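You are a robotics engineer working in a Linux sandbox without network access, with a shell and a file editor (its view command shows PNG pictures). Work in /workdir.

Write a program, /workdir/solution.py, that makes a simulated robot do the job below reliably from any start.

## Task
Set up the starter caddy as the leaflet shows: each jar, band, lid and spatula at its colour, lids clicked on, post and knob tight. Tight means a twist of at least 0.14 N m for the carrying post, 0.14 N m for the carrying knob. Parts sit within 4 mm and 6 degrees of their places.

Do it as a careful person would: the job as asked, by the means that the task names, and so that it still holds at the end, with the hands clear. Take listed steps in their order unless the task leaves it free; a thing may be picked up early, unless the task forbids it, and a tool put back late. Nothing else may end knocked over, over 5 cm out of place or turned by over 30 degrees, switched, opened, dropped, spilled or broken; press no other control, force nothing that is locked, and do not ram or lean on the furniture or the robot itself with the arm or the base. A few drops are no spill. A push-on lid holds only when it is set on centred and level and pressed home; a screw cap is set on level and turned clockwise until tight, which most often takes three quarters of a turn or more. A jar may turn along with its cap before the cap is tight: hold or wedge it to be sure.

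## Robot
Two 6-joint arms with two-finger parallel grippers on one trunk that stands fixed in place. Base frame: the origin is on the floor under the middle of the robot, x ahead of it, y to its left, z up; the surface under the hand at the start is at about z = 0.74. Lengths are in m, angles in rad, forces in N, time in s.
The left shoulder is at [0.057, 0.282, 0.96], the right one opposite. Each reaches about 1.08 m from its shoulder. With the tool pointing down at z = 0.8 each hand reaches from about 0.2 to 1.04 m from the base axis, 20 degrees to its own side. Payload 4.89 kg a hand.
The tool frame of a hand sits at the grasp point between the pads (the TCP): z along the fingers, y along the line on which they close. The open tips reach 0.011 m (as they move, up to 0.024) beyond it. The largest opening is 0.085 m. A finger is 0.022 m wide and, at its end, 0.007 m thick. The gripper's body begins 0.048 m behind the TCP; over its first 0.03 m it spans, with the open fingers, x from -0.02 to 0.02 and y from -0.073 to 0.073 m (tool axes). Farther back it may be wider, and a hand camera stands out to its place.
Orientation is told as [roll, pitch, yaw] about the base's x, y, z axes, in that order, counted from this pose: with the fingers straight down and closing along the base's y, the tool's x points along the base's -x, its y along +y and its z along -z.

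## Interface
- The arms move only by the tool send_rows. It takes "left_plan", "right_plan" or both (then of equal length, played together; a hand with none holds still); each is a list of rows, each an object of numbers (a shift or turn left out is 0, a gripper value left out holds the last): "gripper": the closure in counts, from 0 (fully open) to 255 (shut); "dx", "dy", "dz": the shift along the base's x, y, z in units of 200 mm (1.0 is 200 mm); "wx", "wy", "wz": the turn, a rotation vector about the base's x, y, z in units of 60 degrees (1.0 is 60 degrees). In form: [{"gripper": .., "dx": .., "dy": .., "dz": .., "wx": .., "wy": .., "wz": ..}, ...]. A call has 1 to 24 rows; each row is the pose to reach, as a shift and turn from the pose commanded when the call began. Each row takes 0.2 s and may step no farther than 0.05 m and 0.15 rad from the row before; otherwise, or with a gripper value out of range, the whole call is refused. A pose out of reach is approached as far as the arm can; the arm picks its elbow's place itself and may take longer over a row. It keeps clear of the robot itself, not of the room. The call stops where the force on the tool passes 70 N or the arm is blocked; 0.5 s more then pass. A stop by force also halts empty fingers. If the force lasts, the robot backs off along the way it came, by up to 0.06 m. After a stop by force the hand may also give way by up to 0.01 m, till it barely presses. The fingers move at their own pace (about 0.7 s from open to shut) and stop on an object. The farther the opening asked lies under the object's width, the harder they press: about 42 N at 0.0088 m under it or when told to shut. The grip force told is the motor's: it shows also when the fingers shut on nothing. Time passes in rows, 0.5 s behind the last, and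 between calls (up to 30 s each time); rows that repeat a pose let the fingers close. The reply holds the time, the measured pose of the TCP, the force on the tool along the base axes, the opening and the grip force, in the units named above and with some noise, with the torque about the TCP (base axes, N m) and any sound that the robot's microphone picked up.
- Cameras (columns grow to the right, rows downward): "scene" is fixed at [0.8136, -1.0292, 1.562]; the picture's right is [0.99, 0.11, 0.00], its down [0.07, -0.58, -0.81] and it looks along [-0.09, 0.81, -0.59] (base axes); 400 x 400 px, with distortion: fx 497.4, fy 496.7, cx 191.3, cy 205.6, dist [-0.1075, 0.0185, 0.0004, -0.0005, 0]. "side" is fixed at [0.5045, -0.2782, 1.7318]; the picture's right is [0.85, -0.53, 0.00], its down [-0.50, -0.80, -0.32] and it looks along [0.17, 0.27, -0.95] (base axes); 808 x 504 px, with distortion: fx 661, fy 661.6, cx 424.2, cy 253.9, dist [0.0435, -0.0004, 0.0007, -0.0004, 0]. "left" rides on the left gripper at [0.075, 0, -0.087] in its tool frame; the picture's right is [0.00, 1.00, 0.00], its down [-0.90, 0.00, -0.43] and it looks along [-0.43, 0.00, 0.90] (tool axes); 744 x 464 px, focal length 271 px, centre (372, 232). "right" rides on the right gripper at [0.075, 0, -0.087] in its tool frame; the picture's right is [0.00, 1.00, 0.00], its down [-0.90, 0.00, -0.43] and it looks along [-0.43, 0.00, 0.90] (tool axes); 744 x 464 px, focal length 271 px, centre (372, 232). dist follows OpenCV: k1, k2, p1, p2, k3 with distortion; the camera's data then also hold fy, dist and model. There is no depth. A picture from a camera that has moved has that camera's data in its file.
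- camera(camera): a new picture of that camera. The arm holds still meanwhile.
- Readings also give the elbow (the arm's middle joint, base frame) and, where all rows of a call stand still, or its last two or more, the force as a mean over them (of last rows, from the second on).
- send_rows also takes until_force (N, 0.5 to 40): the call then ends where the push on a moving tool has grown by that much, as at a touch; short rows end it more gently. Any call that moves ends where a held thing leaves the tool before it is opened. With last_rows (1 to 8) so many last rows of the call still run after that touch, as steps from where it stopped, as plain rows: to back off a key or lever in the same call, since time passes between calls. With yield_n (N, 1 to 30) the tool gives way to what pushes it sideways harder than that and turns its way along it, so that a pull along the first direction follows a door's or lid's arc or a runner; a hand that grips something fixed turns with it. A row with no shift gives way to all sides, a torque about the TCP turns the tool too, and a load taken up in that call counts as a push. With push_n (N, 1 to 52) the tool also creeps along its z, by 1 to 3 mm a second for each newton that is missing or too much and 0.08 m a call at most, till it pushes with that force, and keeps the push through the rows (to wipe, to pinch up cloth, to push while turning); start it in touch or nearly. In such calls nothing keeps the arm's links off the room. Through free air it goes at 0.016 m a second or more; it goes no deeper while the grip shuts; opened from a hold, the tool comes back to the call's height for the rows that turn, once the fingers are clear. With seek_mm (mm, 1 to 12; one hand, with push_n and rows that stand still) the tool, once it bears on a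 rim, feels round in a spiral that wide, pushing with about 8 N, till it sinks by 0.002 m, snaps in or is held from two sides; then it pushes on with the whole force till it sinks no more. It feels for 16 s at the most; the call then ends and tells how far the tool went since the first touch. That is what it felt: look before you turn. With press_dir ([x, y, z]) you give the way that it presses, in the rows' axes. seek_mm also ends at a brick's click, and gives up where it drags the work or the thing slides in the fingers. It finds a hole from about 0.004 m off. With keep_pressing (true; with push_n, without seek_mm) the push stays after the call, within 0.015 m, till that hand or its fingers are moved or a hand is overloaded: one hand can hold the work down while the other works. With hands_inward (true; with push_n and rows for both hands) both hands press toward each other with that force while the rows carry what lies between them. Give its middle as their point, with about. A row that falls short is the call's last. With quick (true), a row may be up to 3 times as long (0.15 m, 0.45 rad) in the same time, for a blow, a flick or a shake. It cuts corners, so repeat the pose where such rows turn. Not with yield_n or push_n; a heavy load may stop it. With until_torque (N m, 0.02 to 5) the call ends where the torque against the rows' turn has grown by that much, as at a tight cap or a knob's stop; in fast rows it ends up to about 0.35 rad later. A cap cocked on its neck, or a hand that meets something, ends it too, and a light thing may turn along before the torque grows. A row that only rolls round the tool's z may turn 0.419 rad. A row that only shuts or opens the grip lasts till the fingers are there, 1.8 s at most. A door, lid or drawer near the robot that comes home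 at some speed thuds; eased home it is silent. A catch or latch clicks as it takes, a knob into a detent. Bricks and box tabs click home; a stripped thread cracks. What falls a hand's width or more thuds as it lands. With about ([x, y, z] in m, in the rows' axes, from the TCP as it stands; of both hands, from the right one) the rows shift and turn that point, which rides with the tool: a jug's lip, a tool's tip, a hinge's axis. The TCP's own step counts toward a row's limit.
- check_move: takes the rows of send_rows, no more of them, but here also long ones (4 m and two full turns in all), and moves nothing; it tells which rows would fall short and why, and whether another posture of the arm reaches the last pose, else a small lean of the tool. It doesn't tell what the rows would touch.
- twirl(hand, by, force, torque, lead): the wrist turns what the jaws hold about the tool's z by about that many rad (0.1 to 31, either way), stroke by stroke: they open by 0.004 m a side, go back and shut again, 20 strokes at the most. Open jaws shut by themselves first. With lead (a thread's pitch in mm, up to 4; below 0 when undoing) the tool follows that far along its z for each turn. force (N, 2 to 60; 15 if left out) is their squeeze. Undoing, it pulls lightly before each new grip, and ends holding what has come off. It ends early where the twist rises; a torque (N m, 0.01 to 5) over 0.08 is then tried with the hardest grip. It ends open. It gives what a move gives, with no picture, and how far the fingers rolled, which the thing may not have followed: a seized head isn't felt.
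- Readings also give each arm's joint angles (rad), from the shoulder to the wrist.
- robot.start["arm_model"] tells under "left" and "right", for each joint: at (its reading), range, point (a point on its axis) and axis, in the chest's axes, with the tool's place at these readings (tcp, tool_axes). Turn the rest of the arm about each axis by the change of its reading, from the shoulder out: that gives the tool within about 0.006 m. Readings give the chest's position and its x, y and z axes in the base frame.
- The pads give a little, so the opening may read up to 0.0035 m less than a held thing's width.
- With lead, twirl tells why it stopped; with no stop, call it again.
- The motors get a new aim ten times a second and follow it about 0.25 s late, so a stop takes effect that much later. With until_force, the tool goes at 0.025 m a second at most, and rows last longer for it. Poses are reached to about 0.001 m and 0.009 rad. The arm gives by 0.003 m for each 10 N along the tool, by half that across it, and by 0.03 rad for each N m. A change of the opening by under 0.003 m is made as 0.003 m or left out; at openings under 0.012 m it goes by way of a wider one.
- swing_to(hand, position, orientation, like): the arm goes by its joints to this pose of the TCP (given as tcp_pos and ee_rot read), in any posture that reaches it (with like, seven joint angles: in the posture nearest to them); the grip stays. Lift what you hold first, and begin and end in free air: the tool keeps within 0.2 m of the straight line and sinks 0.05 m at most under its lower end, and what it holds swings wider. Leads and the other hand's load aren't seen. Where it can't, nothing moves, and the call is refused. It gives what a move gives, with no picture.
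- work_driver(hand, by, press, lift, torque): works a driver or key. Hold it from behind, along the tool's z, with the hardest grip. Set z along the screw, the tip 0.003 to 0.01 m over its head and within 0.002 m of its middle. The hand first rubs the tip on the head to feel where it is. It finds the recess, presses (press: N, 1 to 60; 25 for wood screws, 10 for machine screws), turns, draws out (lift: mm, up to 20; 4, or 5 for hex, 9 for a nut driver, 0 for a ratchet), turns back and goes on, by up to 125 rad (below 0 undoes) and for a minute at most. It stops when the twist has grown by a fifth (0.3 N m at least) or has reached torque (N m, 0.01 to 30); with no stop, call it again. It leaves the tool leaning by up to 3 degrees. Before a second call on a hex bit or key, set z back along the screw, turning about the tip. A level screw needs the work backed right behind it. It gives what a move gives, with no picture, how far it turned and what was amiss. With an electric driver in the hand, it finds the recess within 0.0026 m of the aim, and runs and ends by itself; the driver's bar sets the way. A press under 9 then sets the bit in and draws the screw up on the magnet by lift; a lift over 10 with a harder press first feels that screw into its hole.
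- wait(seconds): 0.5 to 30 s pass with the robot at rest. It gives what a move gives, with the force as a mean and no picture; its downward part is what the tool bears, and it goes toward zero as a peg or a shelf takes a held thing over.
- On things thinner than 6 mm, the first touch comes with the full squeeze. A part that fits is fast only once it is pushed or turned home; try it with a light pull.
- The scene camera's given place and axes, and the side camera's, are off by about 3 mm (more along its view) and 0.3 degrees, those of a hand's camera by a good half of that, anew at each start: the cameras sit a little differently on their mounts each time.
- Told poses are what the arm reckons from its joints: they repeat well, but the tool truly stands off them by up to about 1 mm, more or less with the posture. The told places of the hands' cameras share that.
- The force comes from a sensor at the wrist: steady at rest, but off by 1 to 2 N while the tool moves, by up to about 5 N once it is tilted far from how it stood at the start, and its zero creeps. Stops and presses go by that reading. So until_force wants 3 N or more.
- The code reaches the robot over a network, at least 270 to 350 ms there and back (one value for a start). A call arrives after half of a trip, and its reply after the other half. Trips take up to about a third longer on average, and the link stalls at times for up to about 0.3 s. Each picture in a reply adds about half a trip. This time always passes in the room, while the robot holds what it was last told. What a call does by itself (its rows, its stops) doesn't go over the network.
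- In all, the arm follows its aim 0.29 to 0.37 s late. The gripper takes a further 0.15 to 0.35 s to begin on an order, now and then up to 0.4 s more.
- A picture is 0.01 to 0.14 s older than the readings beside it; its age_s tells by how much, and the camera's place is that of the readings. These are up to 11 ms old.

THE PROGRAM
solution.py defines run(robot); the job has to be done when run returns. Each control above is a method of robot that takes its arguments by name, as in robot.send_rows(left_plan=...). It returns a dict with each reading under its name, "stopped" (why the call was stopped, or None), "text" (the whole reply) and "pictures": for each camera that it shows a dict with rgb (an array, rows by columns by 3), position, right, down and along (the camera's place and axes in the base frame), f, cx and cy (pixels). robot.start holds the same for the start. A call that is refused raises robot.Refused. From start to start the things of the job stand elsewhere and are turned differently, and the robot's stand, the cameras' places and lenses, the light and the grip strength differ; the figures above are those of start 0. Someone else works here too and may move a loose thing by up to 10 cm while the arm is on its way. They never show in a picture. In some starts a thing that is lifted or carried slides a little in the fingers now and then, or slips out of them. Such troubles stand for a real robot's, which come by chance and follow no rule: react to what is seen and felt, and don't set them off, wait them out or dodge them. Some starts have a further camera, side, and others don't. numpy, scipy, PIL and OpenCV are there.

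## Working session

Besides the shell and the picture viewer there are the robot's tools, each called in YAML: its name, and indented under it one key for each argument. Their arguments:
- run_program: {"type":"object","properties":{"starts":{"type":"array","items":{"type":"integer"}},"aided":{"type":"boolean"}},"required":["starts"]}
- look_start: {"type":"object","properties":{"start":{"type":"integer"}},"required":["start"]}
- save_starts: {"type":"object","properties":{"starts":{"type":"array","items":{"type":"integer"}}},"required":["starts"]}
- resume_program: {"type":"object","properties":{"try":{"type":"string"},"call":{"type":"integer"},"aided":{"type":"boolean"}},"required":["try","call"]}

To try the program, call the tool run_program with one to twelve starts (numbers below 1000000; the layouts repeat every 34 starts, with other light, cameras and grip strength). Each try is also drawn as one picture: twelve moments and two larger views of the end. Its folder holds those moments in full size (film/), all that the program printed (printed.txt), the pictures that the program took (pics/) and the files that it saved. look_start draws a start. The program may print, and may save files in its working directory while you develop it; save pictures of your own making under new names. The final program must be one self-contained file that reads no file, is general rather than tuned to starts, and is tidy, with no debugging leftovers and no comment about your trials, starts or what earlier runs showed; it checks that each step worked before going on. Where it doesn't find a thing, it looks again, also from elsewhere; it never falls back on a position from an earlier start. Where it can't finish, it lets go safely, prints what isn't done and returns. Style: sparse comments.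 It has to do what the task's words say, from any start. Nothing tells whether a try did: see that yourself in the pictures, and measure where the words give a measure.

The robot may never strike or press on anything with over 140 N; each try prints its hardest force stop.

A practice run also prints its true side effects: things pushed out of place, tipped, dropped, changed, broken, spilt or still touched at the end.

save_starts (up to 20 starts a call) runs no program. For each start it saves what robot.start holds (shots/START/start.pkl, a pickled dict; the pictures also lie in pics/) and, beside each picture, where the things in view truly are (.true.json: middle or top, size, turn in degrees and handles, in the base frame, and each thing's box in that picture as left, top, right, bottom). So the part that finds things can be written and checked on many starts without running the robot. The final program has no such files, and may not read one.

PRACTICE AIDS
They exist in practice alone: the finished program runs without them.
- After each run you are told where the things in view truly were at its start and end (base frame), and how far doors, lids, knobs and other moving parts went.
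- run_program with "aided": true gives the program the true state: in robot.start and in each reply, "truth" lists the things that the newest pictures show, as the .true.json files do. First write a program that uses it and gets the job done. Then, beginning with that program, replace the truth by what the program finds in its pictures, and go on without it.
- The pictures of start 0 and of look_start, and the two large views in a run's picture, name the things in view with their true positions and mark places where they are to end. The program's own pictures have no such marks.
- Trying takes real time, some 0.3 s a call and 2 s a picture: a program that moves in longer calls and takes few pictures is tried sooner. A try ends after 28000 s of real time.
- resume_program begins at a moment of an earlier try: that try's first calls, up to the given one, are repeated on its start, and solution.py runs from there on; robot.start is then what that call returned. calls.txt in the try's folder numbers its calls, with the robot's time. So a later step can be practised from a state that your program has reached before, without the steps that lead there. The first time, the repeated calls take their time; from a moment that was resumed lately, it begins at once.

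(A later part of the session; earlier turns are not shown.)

```bash
cd /workdir && ls src dev && wc -l src/*.py && cat build.py && cat src/00*.py src/10*.py src/20*.py
```

```text
dev:
colstat.py
data.py
geo.py
holdcache.py
holdpics.py
holdstat.py
lib0.py
lib1.py
losttest.py
mont.py
plantest.py
runlog.py
shapefit.py
show.py
sol.py
src4
thtest.py
truth.py
wd.py

src:
10_base.py
20_view.py
25_outline.py
30_parts.py
35_find.py
40_world.py
50_arm.py
60_grasp.py
70_job.py
90_debug.py
91_exp.py
  184 src/10_base.py
  113 src/20_view.py
  226 src/25_outline.py
  150 src/30_parts.py
  215 src/35_find.py
  249 src/40_world.py
  206 src/50_arm.py
  147 src/60_grasp.py
  301 src/70_job.py
   40 src/90_debug.py
   27 src/91_exp.py
 1858 total
import glob,sys
parts=sorted(glob.glob('/workdir/src/[1-8]*.py'))
text=''.join(open(p).read() for p in parts)
clean=''.join(l for l in text.splitlines(True) if '#DBG' not in l)
open('/workdir/dev/sol.py','w').write(text+'\ndef dbg(*a): pass\ndef note(*a): pass\ndef dump(*a): pass\ndef mm(v): return np.round(np.asarray(v)*1e3,1).tolist()\n')
if sys.argv[1:]==['final']: open('/workdir/solution.py','w').write(clean)
elif len(sys.argv)>1: open('/workdir/solution.py','w').write(text+''.join(open(f'/workdir/src/{n}').read() for n in sys.argv[1:]))
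"""Sets up the starter caddy: post, knob, jars, bands, lids, spatulas, pen and thermometer."""
import copy
import functools
import itertools
import math

import cv2
import numpy as np
from scipy.ndimage import maximum_filter, uniform_filter
from scipy.spatial.transform import Rotation

MM = 0.001
DEG = math.pi / 180
X, Y, Z = np.eye(3)
DOWN = np.diag([-1.0, 1.0, -1.0])
TABLE = 0.74
COLOURS = ("blue", "green", "yellow", "red")


class Trouble(Exception):
    """A step did not go as planned."""


# ---------------------------------------------------------------- geometry

def vec(*values):
    return np.array(values, float)


def length(v):
    return np.sqrt(np.einsum("...i,...i->...", v, v))


def unit(v):
    return v / (length(v)[..., None] + 1e-12)


def dot(a, b):
    return np.einsum("...i,...i->...", a, b)


def turn(vector):
    return Rotation.from_rotvec(vector).as_matrix()


def turn_between(a, b):
    return Rotation.from_matrix(b @ np.swapaxes(a, -1, -2)).as_rotvec()


def spin(angle):
    return turn(np.multiply.outer(angle, Z))


def pointing(yaw, lean=0.0):
    """Tool axes: fingers down, leaning by `lean` toward the heading `yaw`."""
    return spin(yaw) @ turn(np.multiply.outer(-lean, Y)) @ DOWN


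def align(a, b):
    """The shortest rotation that takes direction a to direction b."""
    axis = np.cross(a, b)
    return turn(unit(axis) * math.atan2(length(axis), dot(a, b)))


def heading(v):
    return np.arctan2(v[..., 1], v[..., 0])


def wrap(angle):
    return (angle + math.pi) % (2 * math.pi) - math.pi


def ramp(value, low, high):
    return np.clip((value - low) / (high - low), 0, 1)


class Pose:
    """A place and axes, or a stack of them."""

    def __init__(self, p, R=np.eye(3)):
        self.p, self.R = np.array(p, float), np.array(R, float)

    def __matmul__(self, other):
        return Pose(self.p + np.einsum("...ij,...j->...i", self.R, other.p), self.R @ other.R)

    def __getitem__(self, index):
        shape = np.broadcast_shapes(self.p.shape[:-1], self.R.shape[:-2])
        return Pose(np.broadcast_to(self.p, shape + (3,))[index], np.broadcast_to(self.R, shape + (3, 3))[index])

    def inverse(self):
        back = np.swapaxes(self.R, -1, -2)
        return Pose(-np.einsum("...ij,...j->...i", back, self.p), back)

    def apply(self, points):
        points = np.asarray(points, float)
        if points.ndim == 1:
            return self.p + self.R @ points
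        return self.p[..., None, :] + points @ np.swapaxes(self.R, -1, -2)

    def shifted(self, by):
        return Pose(self.p + by, self.R)

    def nudged(self, six):
        return self @ Pose(six[:3], turn(six[3:]))

    @staticmethod
    def stack(poses):
        return Pose([q.p for q in poses], [q.R for q in poses])


def adjust(residuals, spread, start, scale, rounds=3):
    """Robust least squares for parameters that are expected within `spread` of zero."""
    x = np.array(start, float)
    free = np.flatnonzero(spread)
    prior = 1 / spread[free] ** 2
    for _ in range(rounds):
        r = residuals(x)
        J = np.stack([(residuals(x + 1e-5 * np.eye(len(x))[k]) - r) / 1e-5 for k in free], 1)
        weight = 1 / (1 + (r / scale) ** 2) ** 2 / max(scale, 0.7) ** 2
        x[free] -= np.linalg.solve(J.T * weight @ J + np.diag(prior), J.T * weight @ r + prior * x[free])
    return x


# ---------------------------------------------------------------- the robot's body

def tip_reach(opening):
    return math.sqrt(0.05715 ** 2 - (opening / 2 - 0.0049) ** 2) - 0.032


def finger_spheres(opening):
    """Rows of x, y, z, radius in the tool frame; the pads come first."""
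    half, tip = opening / 2, tip_reach(opening)
    rows = [(x, half + 0.0035, tip - back, 0.0042) for x in (-0.0075, 0, 0.0075) for back in (0.004, 0.012, 0.022, 0.033)]
    links = [((half + 0.008, tip - 0.024, 0.006), (half + 0.021, tip - 0.046, 0.011), 0.005),
             ((half + 0.021, tip - 0.046, 0.011), (0.060, -0.088, 0.012), 0.002),
             ((half + 0.007, tip - 0.047, 0.007), (0.013, -0.085, 0.008), 0.012)]
    for first, last, wide in links:
        rows += [(x, *row) for row in np.linspace(first, last, 4) for x in (-wide, wide)]
    rows = np.array(rows)
    return np.stack([rows, rows * (1, -1, 1, 1)], 1).reshape(-1, 4)


PADS = 24
PALM = np.array([(0, y, -0.068, 0.020) for y in (-0.02, 0, 0.02)]
                + [(0.024 * math.cos(a), 0.024 * math.sin(a), -0.093, 0.015) for a in np.arange(8) * math.pi / 4])
WRIST = np.array([(0, 0, -0.12, 0.04), (0, 0, -0.15, 0.04), (0, 0, -0.18, 0.043), (0, 0, -0.21, 0.05),
                  (0.082, 0, -0.098, 0.02), (0.058, 0, -0.11, 0.018)]
                 + [(-0.044, y, z, 0.017) for y in (-0.01, 0.01) for z in (-0.092, -0.114)])


def hand_spheres(opening):
    return np.vstack([finger_spheres(opening), PALM, WRIST])


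class Links:
    """Closed-form kinematics of one arm, with the elbow up."""
    UPPER, FORE, OFFSET, WRIST, HAND = 0.425, 0.392, 0.134, 0.1, 0.242
    RADII = vec(0.062, 0.06, 0.062, 0.06, 0.06, 0.05, 0.05, 0.05, 0.055)

    def __init__(self, start, name):
        self.side = 1 if name == "left" else -1
        self.shoulder = np.array(start["chest position"]) + start["arm_model"][name]["point"][0]

    def solve(self, tool):
        """Spare reach, wrist roll, wrist bend and the centres of spheres along the arm."""
        along = tool.R[..., 2]
        centre = tool.p - self.HAND * along
        offset = centre - self.shoulder
        pan = heading(offset) + self.side * np.arcsin(np.minimum(1, self.OFFSET / length(offset[..., :2])))
        across = spin(pan)[..., 1]
        along = np.broadcast_to(along, across.shape)
        axis = unit(np.cross(along, across))
        roll = np.arctan2(dot(np.cross(axis, -tool.R[..., 0]), along), dot(axis, -tool.R[..., 0]))
        knuckle = centre - self.WRIST * axis
        wrist = knuckle + self.side * self.OFFSET * across
        line = wrist - self.shoulder
        span = length(line)
        foot = np.minimum((span ** 2 + self.UPPER ** 2 - self.FORE ** 2) / (2 * span), self.UPPER)
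        elbow = (self.shoulder + unit(line) * foot[..., None]
                 + np.cross(unit(line), across) * np.sqrt(self.UPPER ** 2 - foot ** 2)[..., None])
        spheres = [centre, centre - 0.04 * axis, knuckle, (knuckle + wrist) / 2, wrist]
        spheres += [wrist + (elbow - wrist) * share for share in (0.15, 0.3, 0.45, 0.65)]
        bend = np.maximum(np.abs(np.arcsin(dot(along, across))), -np.arcsin(axis[..., 2]))
        return self.UPPER + self.FORE - span, roll, bend, np.stack(spheres, -2)


# ---------------------------------------------------------------- pictures

def camera_pose(picture):
    u, _, v = np.linalg.svd(np.array([picture[k] for k in ("right", "down", "along")], float).T)
    return Pose(picture["position"], u @ v)


class View:
    """One picture of a hand camera, with soft masks for the colours of the kit."""

    def __init__(self, picture, arm):
        self.arm, self.tool, self.opening, self.told = arm, arm.tool, arm.opening, camera_pose(picture)
        self.f, self.centre = picture["f"], vec(picture["cx"], picture["cy"]) - 0.5
        self.rgb = picture["rgb"]
        self.size = np.array(self.rgb.shape[1::-1])
        self.free = np.ones(self.rgb.shape[:2], np.uint8)
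        self._blank_fingers()
        image = cv2.GaussianBlur(self.rgb.astype(np.float32), (0, 0), 0.6) + 4
        white = self._white(image)
        self.masks = self._masks(image / white)
        self.linear = cv2.GaussianBlur(((self.rgb.astype(np.float32) + 10) / (white + 6)) ** 2.3, (0, 0), 0.6)

    @property
    def pose(self):
        return self.told.nudged(self.arm.mount)

    def _blank_fingers(self):
        fingers = finger_spheres(self.opening)
        groups = [fingers[side::2][a:b] for side in (0, 1) for a, b in ((0, 12), (12, 20), (20, 28), (28, 36))]
        for group in groups + [PALM]:
            corners = group[:, None, :3] + np.vstack([np.eye(3), -np.eye(3)]) * group[:, None, 3:] * 1.25
            self.blank(self.pose.inverse().apply(self.tool.apply(corners.reshape(-1, 3))))
        self.free = cv2.erode(self.free, np.ones((5, 5), np.uint8), borderValue=0)

    def without(self, things):
        """The same picture with these things blanked out."""
        view = copy.copy(self)
        view.free = self.free.copy()
        for thing in things:
            for corners in thing.corners(3 * MM):
                local = self.pose.inverse().apply(thing.pose.apply(corners))
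                if local[:, 2].max() > 0.02:
                    view.blank(local)
        return view

    def blank(self, local):
        if local[:, 2].min() < 0.01:
            front, behind = local[local[:, 2] >= 0.01, None], local[local[:, 2] < 0.01]
            cuts = front + (behind - front) * ((0.01 - front[..., 2:]) / (behind - front)[..., 2:])
            local = np.vstack([front[:, 0], cuts.reshape(-1, 3)])
        pixels = self.centre + self.f * local[:, :2] / local[:, 2:]
        cv2.fillConvexPoly(self.free, cv2.convexHull(np.round(pixels).astype(np.int32)), 0)

    def _white(self, image):
        pixels = image[::5, ::5][self.free[::5, ::5] > 0]
        plain = pixels[(np.ptp(pixels, axis=1) < 0.3 * pixels.max(1)) & (pixels.max(1) < 255)]
        if len(plain) > 500:
            light = plain.sum(1)
            self.arm.whites.append(np.median(plain[light >= np.percentile(light, 60)], 0))
        return np.median(self.arm.whites or [(190, 190, 190)], 0).astype(np.float32)

    @staticmethod
    def _masks(image):
        r, g, b = np.log(image).transpose(2, 0, 1)
        x, y = (r - g) / 2 ** 0.5, (r + g - 2 * b) / 6 ** 0.5
        hue, vivid, light = np.degrees(np.arctan2(y, x)) % 360, np.hypot(x, y), image.max(2)

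        def near(middle, inner, outer):
            return ramp(np.abs(hue - middle), outer, inner)

        masks = {"red": near(32, 10, 16) * ramp(vivid, 0.42, 0.58),
                 "yellow": near(83, 8, 12) * ramp(vivid, 0.48, 0.68),
                 "green": near(165, 22, 35) * ramp(vivid, 0.17, 0.3),
                 "blue": near(245, 14, 24) * ramp(vivid, 0.25, 0.42),
                 "wood": near(65, 6, 11) * ramp(vivid, 0.2, 0.32) * ramp(vivid, 0.85, 0.68) * ramp(light, 0.3, 0.5),
                 "brown": near(44, 22, 34) * ramp(vivid, 0.05, 0.11) * ramp(vivid, 0.8, 0.65) * ramp(light, 0.8, 0.62),
                 "dough": near(72, 14, 24) * ramp(vivid, 0.03, 0.08) * ramp(vivid, 0.5, 0.38) * ramp(light, 0.4, 0.55),
                 "plain": ramp(vivid, 0.24, 0.14) * ramp(light, 0.35, 0.55),
                 "dark": ramp(light, 0.55, 0.38)}
        grey = ramp(vivid, 0.3, 0.2) * ramp(light, 0.2, 0.3)
        fine = cv2.GaussianBlur(np.abs(cv2.GaussianBlur(g, (0, 0), 0.7) - cv2.GaussianBlur(g, (0, 0), 2.0)), (0, 0), 1.2)
        masks["metal"] = ramp(fine, 0.006, 0.022) * grey * ramp(cv2.blur(masks["plain"], (13, 13)), 0.55, 0.8)
        masks["bare"] = masks["plain"] * ramp(fine, 0.035, 0.01)
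        return {name: (mask * 255).astype(np.uint8) for name, mask in masks.items()}

    def project(self, points, pose=None):
        pose = pose or self.pose
        local = (points - pose.p) @ pose.R
        return self.centre + self.f * local[..., :2] / np.maximum(local[..., 2:], 1e-4)

    def rays(self, pixels):
        flat = (pixels - self.centre) / self.f
        return unit(np.concatenate([flat, np.ones_like(flat[..., :1])], -1)) @ self.pose.R.T

    def on_level(self, pixels, height):
        rays, eye = self.rays(pixels), self.pose.p
        return eye + rays * ((height - eye[2]) / np.minimum(rays[..., 2:], -1e-3))

    def cells(self, pixels):
        index = np.clip(pixels + 0.5, 0, self.size - 1).astype(np.int32)
        return index[..., 1], index[..., 0]

    def mask_at(self, name, pixels):
        return self.masks[name][self.cells(pixels)] / np.float32(255)

    def open_at(self, pixels):
        return self.free[self.cells(pixels)] > 0

    def sample(self, pixels):
        pixels = pixels.astype(np.float32)
        return cv2.remap(self.linear, pixels[..., 0], pixels[..., 1], cv2.INTER_CUBIC, borderMode=cv2.BORDER_REPLICATE)cat: 'src/00*.py': No such file or directory
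```

```bash
cd /workdir && cat src/25*.py src/30*.py
```

```text
# ---------------------------------------------------------------- outlines
# A tracer takes the eye in a thing's own frame and gives points on an edge, the edge's direction,
# the way outward and a weight for each point.

def spaced(count):
    return (np.arange(count) + 0.5) / count * 2 - 1


def radial(angle):
    return np.stack([np.cos(angle), np.sin(angle), np.zeros_like(angle)], -1)


def tangent_angle(eye, radius):
    return np.arccos(np.minimum(1, radius / length(eye[:, None, :2])))


def ring(radius, height, part="all", at=(0, 0), count=16, span=1.0):
    """A circle; of a cylinder's "foot" or "top" only the arc that lies on its silhouette."""
    centre = vec(*at, height)

    def trace(eye):
        eye = eye - centre
        middle, half = heading(eye)[:, None], np.full((len(eye), 1), math.pi)
        if part != "all":
            near = (eye[:, None, 2] > 0) == (part == "foot")
            half = np.where(near, tangent_angle(eye, radius), math.pi - tangent_angle(eye, radius))
            middle = np.where(near, middle, middle + math.pi)
        out = radial(middle + half * span * spaced(count))
        return centre + radius * out, np.cross(Z, out), out, np.minimum(1, half) * np.ones(count)
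    return trace


def sides(radius, low, high, count=6):
    heights = np.tile((low + high + (high - low) * spaced(count)) / 2, 2)

    def trace(eye):
        half = tangent_angle(eye, radius)
        out = radial(heading(eye)[:, None] + half * np.repeat((-1, 1), count))
        return radius * out + heights[:, None] * Z, Z + 0 * out, out, np.minimum(1, half) * np.ones(2 * count)
    return trace


def barrel(profile, count=24):
    """The silhouette of a convex solid of revolution with (radius, height) rows."""
    radii, heights = np.array(profile).T
    angles = math.pi * spaced(count)[:, None]

    def trace(eye):
        points = heights.mean() * Z
        sight = unit(points - eye)[:, None]
        first = unit(np.cross(sight, Z + 1e-3 * X))
        out = first * np.cos(angles) + np.cross(sight, first) * np.sin(angles)
        for _ in range(2):
            best = np.argmax(length(out[..., None, :2]) * radii + out[..., 2:] * heights, -1)
            points = radial(heading(out)) * radii[best][..., None] + heights[best][..., None] * Z
            sight = unit(points - eye[:, None])
            out = unit(out - sight * dot(out, sight)[..., None])
        return points, np.cross(out, sight), out, np.ones(out.shape[:2])
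    return trace


def creases(rows, flat=False):
    """Rows of a point, its edge's direction and the two faces that meet there; shown where one of them faces the eye."""
    points, along, first, second = np.array(rows).transpose(1, 0, 2)

    def trace(eye):
        back = eye[:, None] - points
        shown = ((dot(back, first) > 0) != (dot(back, second) > 0)) | flat
        out = (first + second) * (1, 1, not flat)
        return points + 0 * back, along + 0 * back, out + 0 * back, shown * (1.0 if flat else 2.0)
    return trace


def block(low, high, counts, flat=False, span=0.8):
    """The silhouette of a box, with `counts` points on the edges along x, y and z; `flat` for a printed patch."""
    middle, half = (vec(*low) + high) / 2, (vec(*high) - low) / 2
    rows = []
    for axis in range(3):
        along, first, second = np.roll(np.eye(3), -axis, 0)
        for a, b in itertools.product((-1, 1), repeat=2):
            if not flat or a * first[2] + b * second[2] > 0:
                rows += [(middle + half * (along * t * span + a * first + b * second), along, a * first, b * second)
                         for t in spaced(counts[axis])]
    return creases(rows, flat)


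def plate(first, last, count):
    """The silhouette of a straight edge of a plate and of its mirror images in x and y."""
    first, last = vec(*first), vec(*last)
    along = unit(last - first)
    return creases([np.array([(first + last + t * (last - first)) / 2, along, np.cross(Y, along), Y]) * (*corner, 1)
                    for corner in itertools.product((-1, 1), repeat=2) for t in spaced(count)])


def under_dial(tracer, radius=0.019, height=0.104):
    """Leaves out what a disc higher up the axis covers."""
    def trace(eye):
        points, along, out, weight = tracer(eye)
        back = eye[:, None] - points
        share = (height - points[..., 2]) / np.maximum(back[..., 2], 1e-6)
        return points, along, out, weight * (length((points + share[..., None] * back)[..., :2]) > radius)
    return trace


def spots(*points):
    points = np.array(points, float)
    return lambda eye: (points + 0 * eye[:, None], *np.zeros((2, len(eye), len(points), 3)),
                        np.ones((len(eye), len(points))))


def on_axis(low, high, count=5):
    return spots(*np.linspace(low, high, count)[:, None] * Z)


class Outline:
    """Edges with one colour inside and, if given, another outside; the same colour twice marks a filled area.

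    The weight counts in searching; only exact outlines count in measuring."""

    def __init__(self, tracers, inside, outside=None, weight=1.0, exact=True):
        self.tracers, self.inside, self.outside, self.weight = tracers, inside, outside, weight
        self.filled = inside is not None and inside == outside
        self.exact = exact and not self.filled

    def edges(self, poses, eye):
        local = np.atleast_2d(poses.inverse().apply(eye))
        points, along, out, weight = (np.concatenate(a, 1) for a in zip(*(trace(local) for trace in self.tracers)))
        normal = unit(np.cross(along, points - local[:, None]))
        normal *= np.sign(dot(normal, out))[..., None]
        return poses.apply(points), normal @ np.swapaxes(poses.R, -1, -2), weight

    def contrast(self, view, inner, outer):
        if self.inside is None and self.outside is None:
            first, second = view.linear[view.cells(inner)], view.linear[view.cells(outer)]
            return ramp(length(first - second) / length(first + second), 0.03, 0.15)
        first = view.mask_at(self.inside, inner) if self.inside else 1 - view.mask_at(self.outside, inner)
        return first * (view.mask_at(self.outside, outer) if self.outside else 1 - view.mask_at(self.inside, outer))


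def likeness(outlines, poses, views, gap=2.5 * MM, hidden=None):
    """How well the pictures agree with a thing at each of the poses, from 0 to 1."""
    score = 0
    for outline in outlines:
        total, seen = 0.02, 0.15
        for view in views if outline.weight else ():
            points, normal, weight = outline.edges(poses, view.pose.p)
            inner, outer = view.project(points - gap * normal), view.project(points + gap * normal)
            weight = weight * view.open_at(inner) * view.open_at(outer)
            if hidden:
                weight = weight * ~hidden(points, view.pose.p)
            total = total + (weight * outline.contrast(view, inner, outer)).mean(1)
            seen = seen + weight.mean(1)
        score = score + outline.weight * np.log(total / seen)
    return np.exp(score / sum(outline.weight for outline in outlines))


class Marks:
    """Edges found in one picture within `reach` pixels of where a thing's outlines should lie."""

    def __init__(self, outlines, pose, view, reach, hidden=None):
        self.view, self.expected = view, 0
        found = [np.zeros((0, 7))]
        for outline in outlines:
            if outline.exact:
                points, normal, weight = (a[0] for a in outline.edges(pose, view.pose.p))
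                keep = (weight > 0.3) & view.open_at(view.project(points))
                if hidden and keep.any():
                    keep[keep] = ~hidden(points[keep], view.pose.p)
                if keep.any():
                    self.expected += keep.sum()
                    found.append(self._search(outline, points[keep], normal[keep], reach))
        found = np.vstack(found)
        self.points, self.pixels, self.across = pose.inverse().apply(found[:, :3]), found[:, 3:5], found[:, 5:]

    def _search(self, outline, points, normal, reach):
        view = self.view
        centres, across = view.project(points), unit((normal @ view.pose.R)[:, :2])
        steps = np.arange(-reach - 1.5, reach + 1.6, 0.5)
        line = centres[:, None] + across[:, None] * steps[:, None]
        beside = (across[:, ::-1] * (1, -1))[:, None]
        colour = sum(view.sample(line + k * beside) for k in (-1, 0, 1)) / 3
        strength = length(colour[:, 3:] - colour[:, :-3]) / np.sqrt(np.abs(colour.mean((1, 2)))[:, None] + 0.01)
        steps, line = (steps[3:] + steps[:-3])[1:-1] / 2, (line[:, 3:] + line[:, :-3])[:, 1:-1] / 2
        before, middle, after = strength[:, :-2], strength[:, 1:-1], strength[:, 2:]
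        gate = np.maximum(*(outline.contrast(view, line - k * across[:, None], line + k * across[:, None])
                            for k in (1.3, 2.5)))
        good = (middle >= before) & (middle > after) & (middle > 0.05) & (gate > 0.25) & view.open_at(line)
        merit = good * middle * gate / (1 + (steps / reach) ** 2)
        rows = np.flatnonzero(merit.max(1) > 0)
        best = rows, merit[rows].argmax(1)
        offset = steps[best[1]] + 0.25 * (after - before)[best] / (2 * middle - before - after)[best]
        return np.hstack([points[rows], centres[rows] + across[rows] * offset[:, None], across[rows]])

    def residuals(self, pose, camera=None):
        return dot(self.view.project(pose.apply(self.points), camera) - self.pixels, self.across)


def fit(outlines, pose, views, spread, hidden=None, pivot=None, reaches=(5, 3, 2)):
    """Moves a pose onto the edges in the pictures, by about `spread` in the axes of `pivot`.

    Also gives the share of the outline that was found."""
    pivot, local = (pivot, pivot.inverse() @ pose) if pivot else (pose, Pose(np.zeros(3)))
    x, cameras = np.zeros(6), [view.pose for view in views]

    def residuals(y):
        moved = pivot.nudged(y) @ local
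        return np.concatenate([np.zeros(0)] + [m.residuals(moved, camera) for m, camera in zip(marks, cameras)])

    for reach in reaches:
        marks = [Marks(outlines, pivot.nudged(x) @ local, view, reach, hidden) for view in views]
        x = adjust(residuals, spread, x, reach / 3)
    return pivot.nudged(x) @ local, np.exp(-0.7 * residuals(x) ** 2).sum() / max(12, sum(m.expected for m in marks))


def calibrate(arm, outlines, pose, views):
    """Finds how a hand's camera really sits on its mount, from pictures of the base taken all round."""
    spread = vec(0.02, 0.02, 0, 0, 0, 0.1, 0.002, 0.002, 0.002, 0.004, 0.004, 0.004)
    x = np.concatenate([np.zeros(6), arm.mount])
    for reach in (8, 6, 3, 2, 2):
        marks = [Marks(outlines, pose.nudged(x[:6]), view, reach) for view in views]
        x = adjust(lambda y: np.concatenate([m.residuals(pose.nudged(y[:6]), m.view.told.nudged(y[6:])) for m in marks]),
                   spread, x, reach / 3)
        arm.mount = x[6:]
    return pose.nudged(x[:6])


# ---------------------------------------------------------------- the kit
# Each thing has its origin at its foot and z along its axis.

BASE_TOP, FLOOR_OF_WELLS, FLOOR_OF_HOLES, RACK_TOP = 0.028, 0.01, 0.006, 0.032
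CORNERS = {"blue": vec(1, -1), "green": vec(-1, -1), "yellow": vec(1, 1), "red": vec(-1, 1)}
WELL, SPATULA_HOLE, PEN_HOLE, THERMOMETER_HOLE = vec(0.05, 0.042), vec(0.103, 0.042), vec(0, 0.062), vec(0, -0.062)
LABEL, LABEL_SIZE = vec(0.068, 0.079), vec(0.044, 0.0065)
KNOB_PROFILE = np.array([(16.9, 2.8), (17, 21), (16.6, 22.5), (14.8, 25.3), (12.7, 28.1), (6, 31.5)]) * MM
LEAN_OF_LEAFLETS = 30 * DEG


class Part:
    """A thing with its looks, its solid form as (radius or half sizes, low, high) rows, and its last known pose."""

    def __init__(self, kind, colour, solids, outlines, clue=None):
        self.kind, self.colour, self.solids, self.outlines, self.clue = kind, colour, solids, outlines, clue
        self.name = f"{colour} {kind}" if colour else kind
        self.height = max(high for _, _, high in solids)
        self.radius = max(np.max(size) for size, _, _ in solids)
        self.extent = max(math.hypot(np.linalg.norm(size), max(-low, high)) for size, low, high in solids)
        self.pose = None

    @property
    def middle(self):
        return self.pose.apply(self.height / 2 * Z)

    def corners(self, margin):
        for size, low, high in self.solids:
            outline = (np.add(size, margin) * list(CORNERS.values()) if np.ndim(size)
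                       else (size + margin) * radial(math.pi * spaced(12))[:, :2])
            yield np.array([(x, y, z) for x, y in outline for z in (low, high + margin / 2)])

    def spheres(self):
        rows = []
        for size, low, high in self.solids:
            wide = np.max(size)
            r = min(wide, 0.0055)
            circle = (wide - r) * radial(math.pi * spaced(1 if wide == r else 4 if wide < 0.012 else 10))
            rows += [(x, y, z, r) for z in np.linspace(low + r, high - r, 1 + int((high - low) / 0.014)) for x, y, _ in circle]
        return np.array(rows)

    def distance(self, points):
        local = (points - self.pose.p) @ self.pose.R
        best = np.inf
        for size, low, high in self.solids:
            up = np.abs(local[..., 2] - (low + high) / 2) - (high - low) / 2
            if np.ndim(size):
                gaps = np.abs(local[..., :2]) - size
                out = length(np.maximum(gaps, 0)) + np.minimum(gaps.max(-1), 0)
            else:
                out = length(local[..., :2]) - size
            best = np.minimum(best, np.hypot(np.maximum(out, 0), np.maximum(up, 0)) + np.minimum(np.maximum(out, up), 0))
        return best


def cylinder(radius, low, high, count=12):
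    return [ring(radius, low, "foot", count=count), ring(radius, high, "top", count=count), sides(radius, low, high, 2)]


def shaft_end(radius):
    return Outline([ring(radius, 0, "foot", count=6, span=0.6), sides(radius, 0.003, 0.025, 4)], None, weight=0)


def make_base():
    labels = [Outline([block((*(s * LABEL - LABEL_SIZE), BASE_TOP), (*(s * LABEL + LABEL_SIZE), BASE_TOP), (8, 2, 0), flat=True)], colour)
              for colour, s in CORNERS.items()]
    wells = [ring(0.0272, BASE_TOP, at=s * WELL, count=20) for s in CORNERS.values()]
    holes = [ring(0.006, BASE_TOP, at=s * SPATULA_HOLE, count=10) for s in CORNERS.values()]
    holes += [ring(0.007, BASE_TOP, at=PEN_HOLE, count=10), ring(0.003, BASE_TOP, at=THERMOMETER_HOLE, count=6)]
    rim = block((-0.12, -0.088, 0), (0.12, 0.088, BASE_TOP), (10, 8, 0), span=0.95)
    return Part("base", None, [((0.12, 0.088), 0, BASE_TOP), (0.004, 0, 0.04)],
                labels + [Outline([rim], None, "plain"), Outline(wells, None, weight=0), Outline(holes, None, weight=0)])


def make_box(pose, size, height):
    box = Part("box", None, [(size, 0, height)], [])
    box.pose = pose
    return box


def make_rack():
    rim = block((-0.028, -0.152, 0), (0.028, 0.152, RACK_TOP), (4, 14, 1), span=0.9)
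    return Part("rack", None, [((0.028, 0.152), 0, RACK_TOP)], [Outline([rim], "brown", "plain")])


def make_leaflet():
    discs = [Outline([ring(0.011, 0, at=(0.101, -0.1045) + s * (0.0195, 0.017), count=8)], colour) for colour, s in CORNERS.items()]
    return Part("leaflet", None, [((0.21, 0.1515), -0.17, 0)], discs)


def make_jar(colour):
    sleeve = [ring(0.0264, 0.0012, "foot"), sides(0.0264, 0.003, 0.038, 6)]
    return Part("jar", colour, [(0.02625, 0, 0.04), (0.024, 0.04, 0.078)],
                [Outline(sleeve, colour, weight=2), Outline([ring(0.0225, 0.0395, "foot", span=0.8)], None, colour, exact=False),
                 Outline([on_axis(0.045, 0.06, 3)], "dough", "dough")], (colour, 0.012, 0.05))


def make_band(colour):
    hole = [ring(0.0243, 0.0103, "foot", count=8, span=0.6), ring(0.0243, 0.0013, "top", count=8, span=0.6)]
    return Part("band", colour, [(0.029, 0, 0.012)],
                [Outline(cylinder(0.0291, 0.0012, 0.0106), colour), Outline(hole, None, colour)], (colour, 0.006, 0.05))


def make_lid(colour):
    return Part("lid", colour, [(0.0275, 0, 0.016)],
                [Outline(cylinder(0.0274, 0.0004, 0.015), colour, weight=2), Outline([on_axis(0.004, 0.012, 3)], colour, colour)],
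                (colour, 0.008, 0.04))


def make_knob():
    return Part("knob", None, [(0.017, 0, 0.032)],
                [Outline([barrel(KNOB_PROFILE)], "brown", weight=2), Outline([on_axis(0.006, 0.024, 3)], "brown", "brown"),
                 Outline([barrel(KNOB_PROFILE)], "brown", "plain", exact=False)], ("brown", 0.015, 0.025))


def make_post():
    head = [ring(0.011, 0.1239, "top", count=12), ring(0.0034, 0.1357, "top", count=8, span=0.8)]
    return Part("post", None, [(0.011, 0, 0.124), (0.004, 0.124, 0.136)],
                [Outline([on_axis(0.04, 0.11)], "brown", "brown"), Outline([sides(0.011, 0.035, 0.12, 10)], "brown"),
                 Outline(head, None, weight=0.5), shaft_end(0.011)], ("brown", 0.09, 0.015))


def make_spatula(colour):
    blade = [plate((0.0075, 0.0024, 0.092), (0.0103, 0.0024, 0.099), 3), plate((0.0108, 0.0024, 0.102), (0.0108, 0.0024, 0.126), 4),
             plate((0.005, 0.0024, 0.1316), (0, 0.0024, 0.1316), 3)]
    return Part("spatula", colour, [(0.0055, 0, 0.096), ((0.011, 0.003), 0.09, 0.132)],
                [Outline([on_axis(0.1, 0.124)], colour, colour), Outline([on_axis(0.04, 0.08)], "wood", "wood"),
                 Outline(blade, colour, weight=2), Outline([sides(0.0055, 0.03, 0.086, 8)], None, weight=0.5), shaft_end(0.0055)],
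                (colour, 0.112, 0.008))


def make_pen():
    return Part("pen", None, [(0.0065, 0, 0.084), (0.007, 0.084, 0.128)],
                [Outline([on_axis(0.09, 0.118)], "dark", "dark"), Outline([on_axis(0.04, 0.075)], "plain", "plain"),
                 Outline([sides(0.007, 0.088, 0.122, 8), ring(0.0067, 0.1259, "top", count=6)], "dark"),
                 Outline([sides(0.0067, 0.03, 0.078, 8)], None, weight=0.5), shaft_end(0.0067)],
                ("dark", 0.104, 0.008))


def make_thermometer():
    return Part("thermometer", None, [(0.0025, 0, 0.1), (0.018, 0.1, 0.11)],
                [Outline([on_axis(0.1, 0.108, 2)], "plain", "plain", 0.5), Outline(cylinder(0.018, 0.1, 0.109), None, weight=2),
                 Outline([under_dial(sides(0.0023, 0.03, 0.088, 10))], None),
                 Outline([under_dial(tracer) for tracer in shaft_end(0.0023).tracers], None, weight=0)],
                ("plain", 0.105, 0.03))


STEM_ON_TABLE = [Outline([on_axis(0.008, 0.085, 8)], "metal", "metal"), Outline([sides(0.011, 0.005, 0.08, 4)], "bare", "bare", 0.5)]
```

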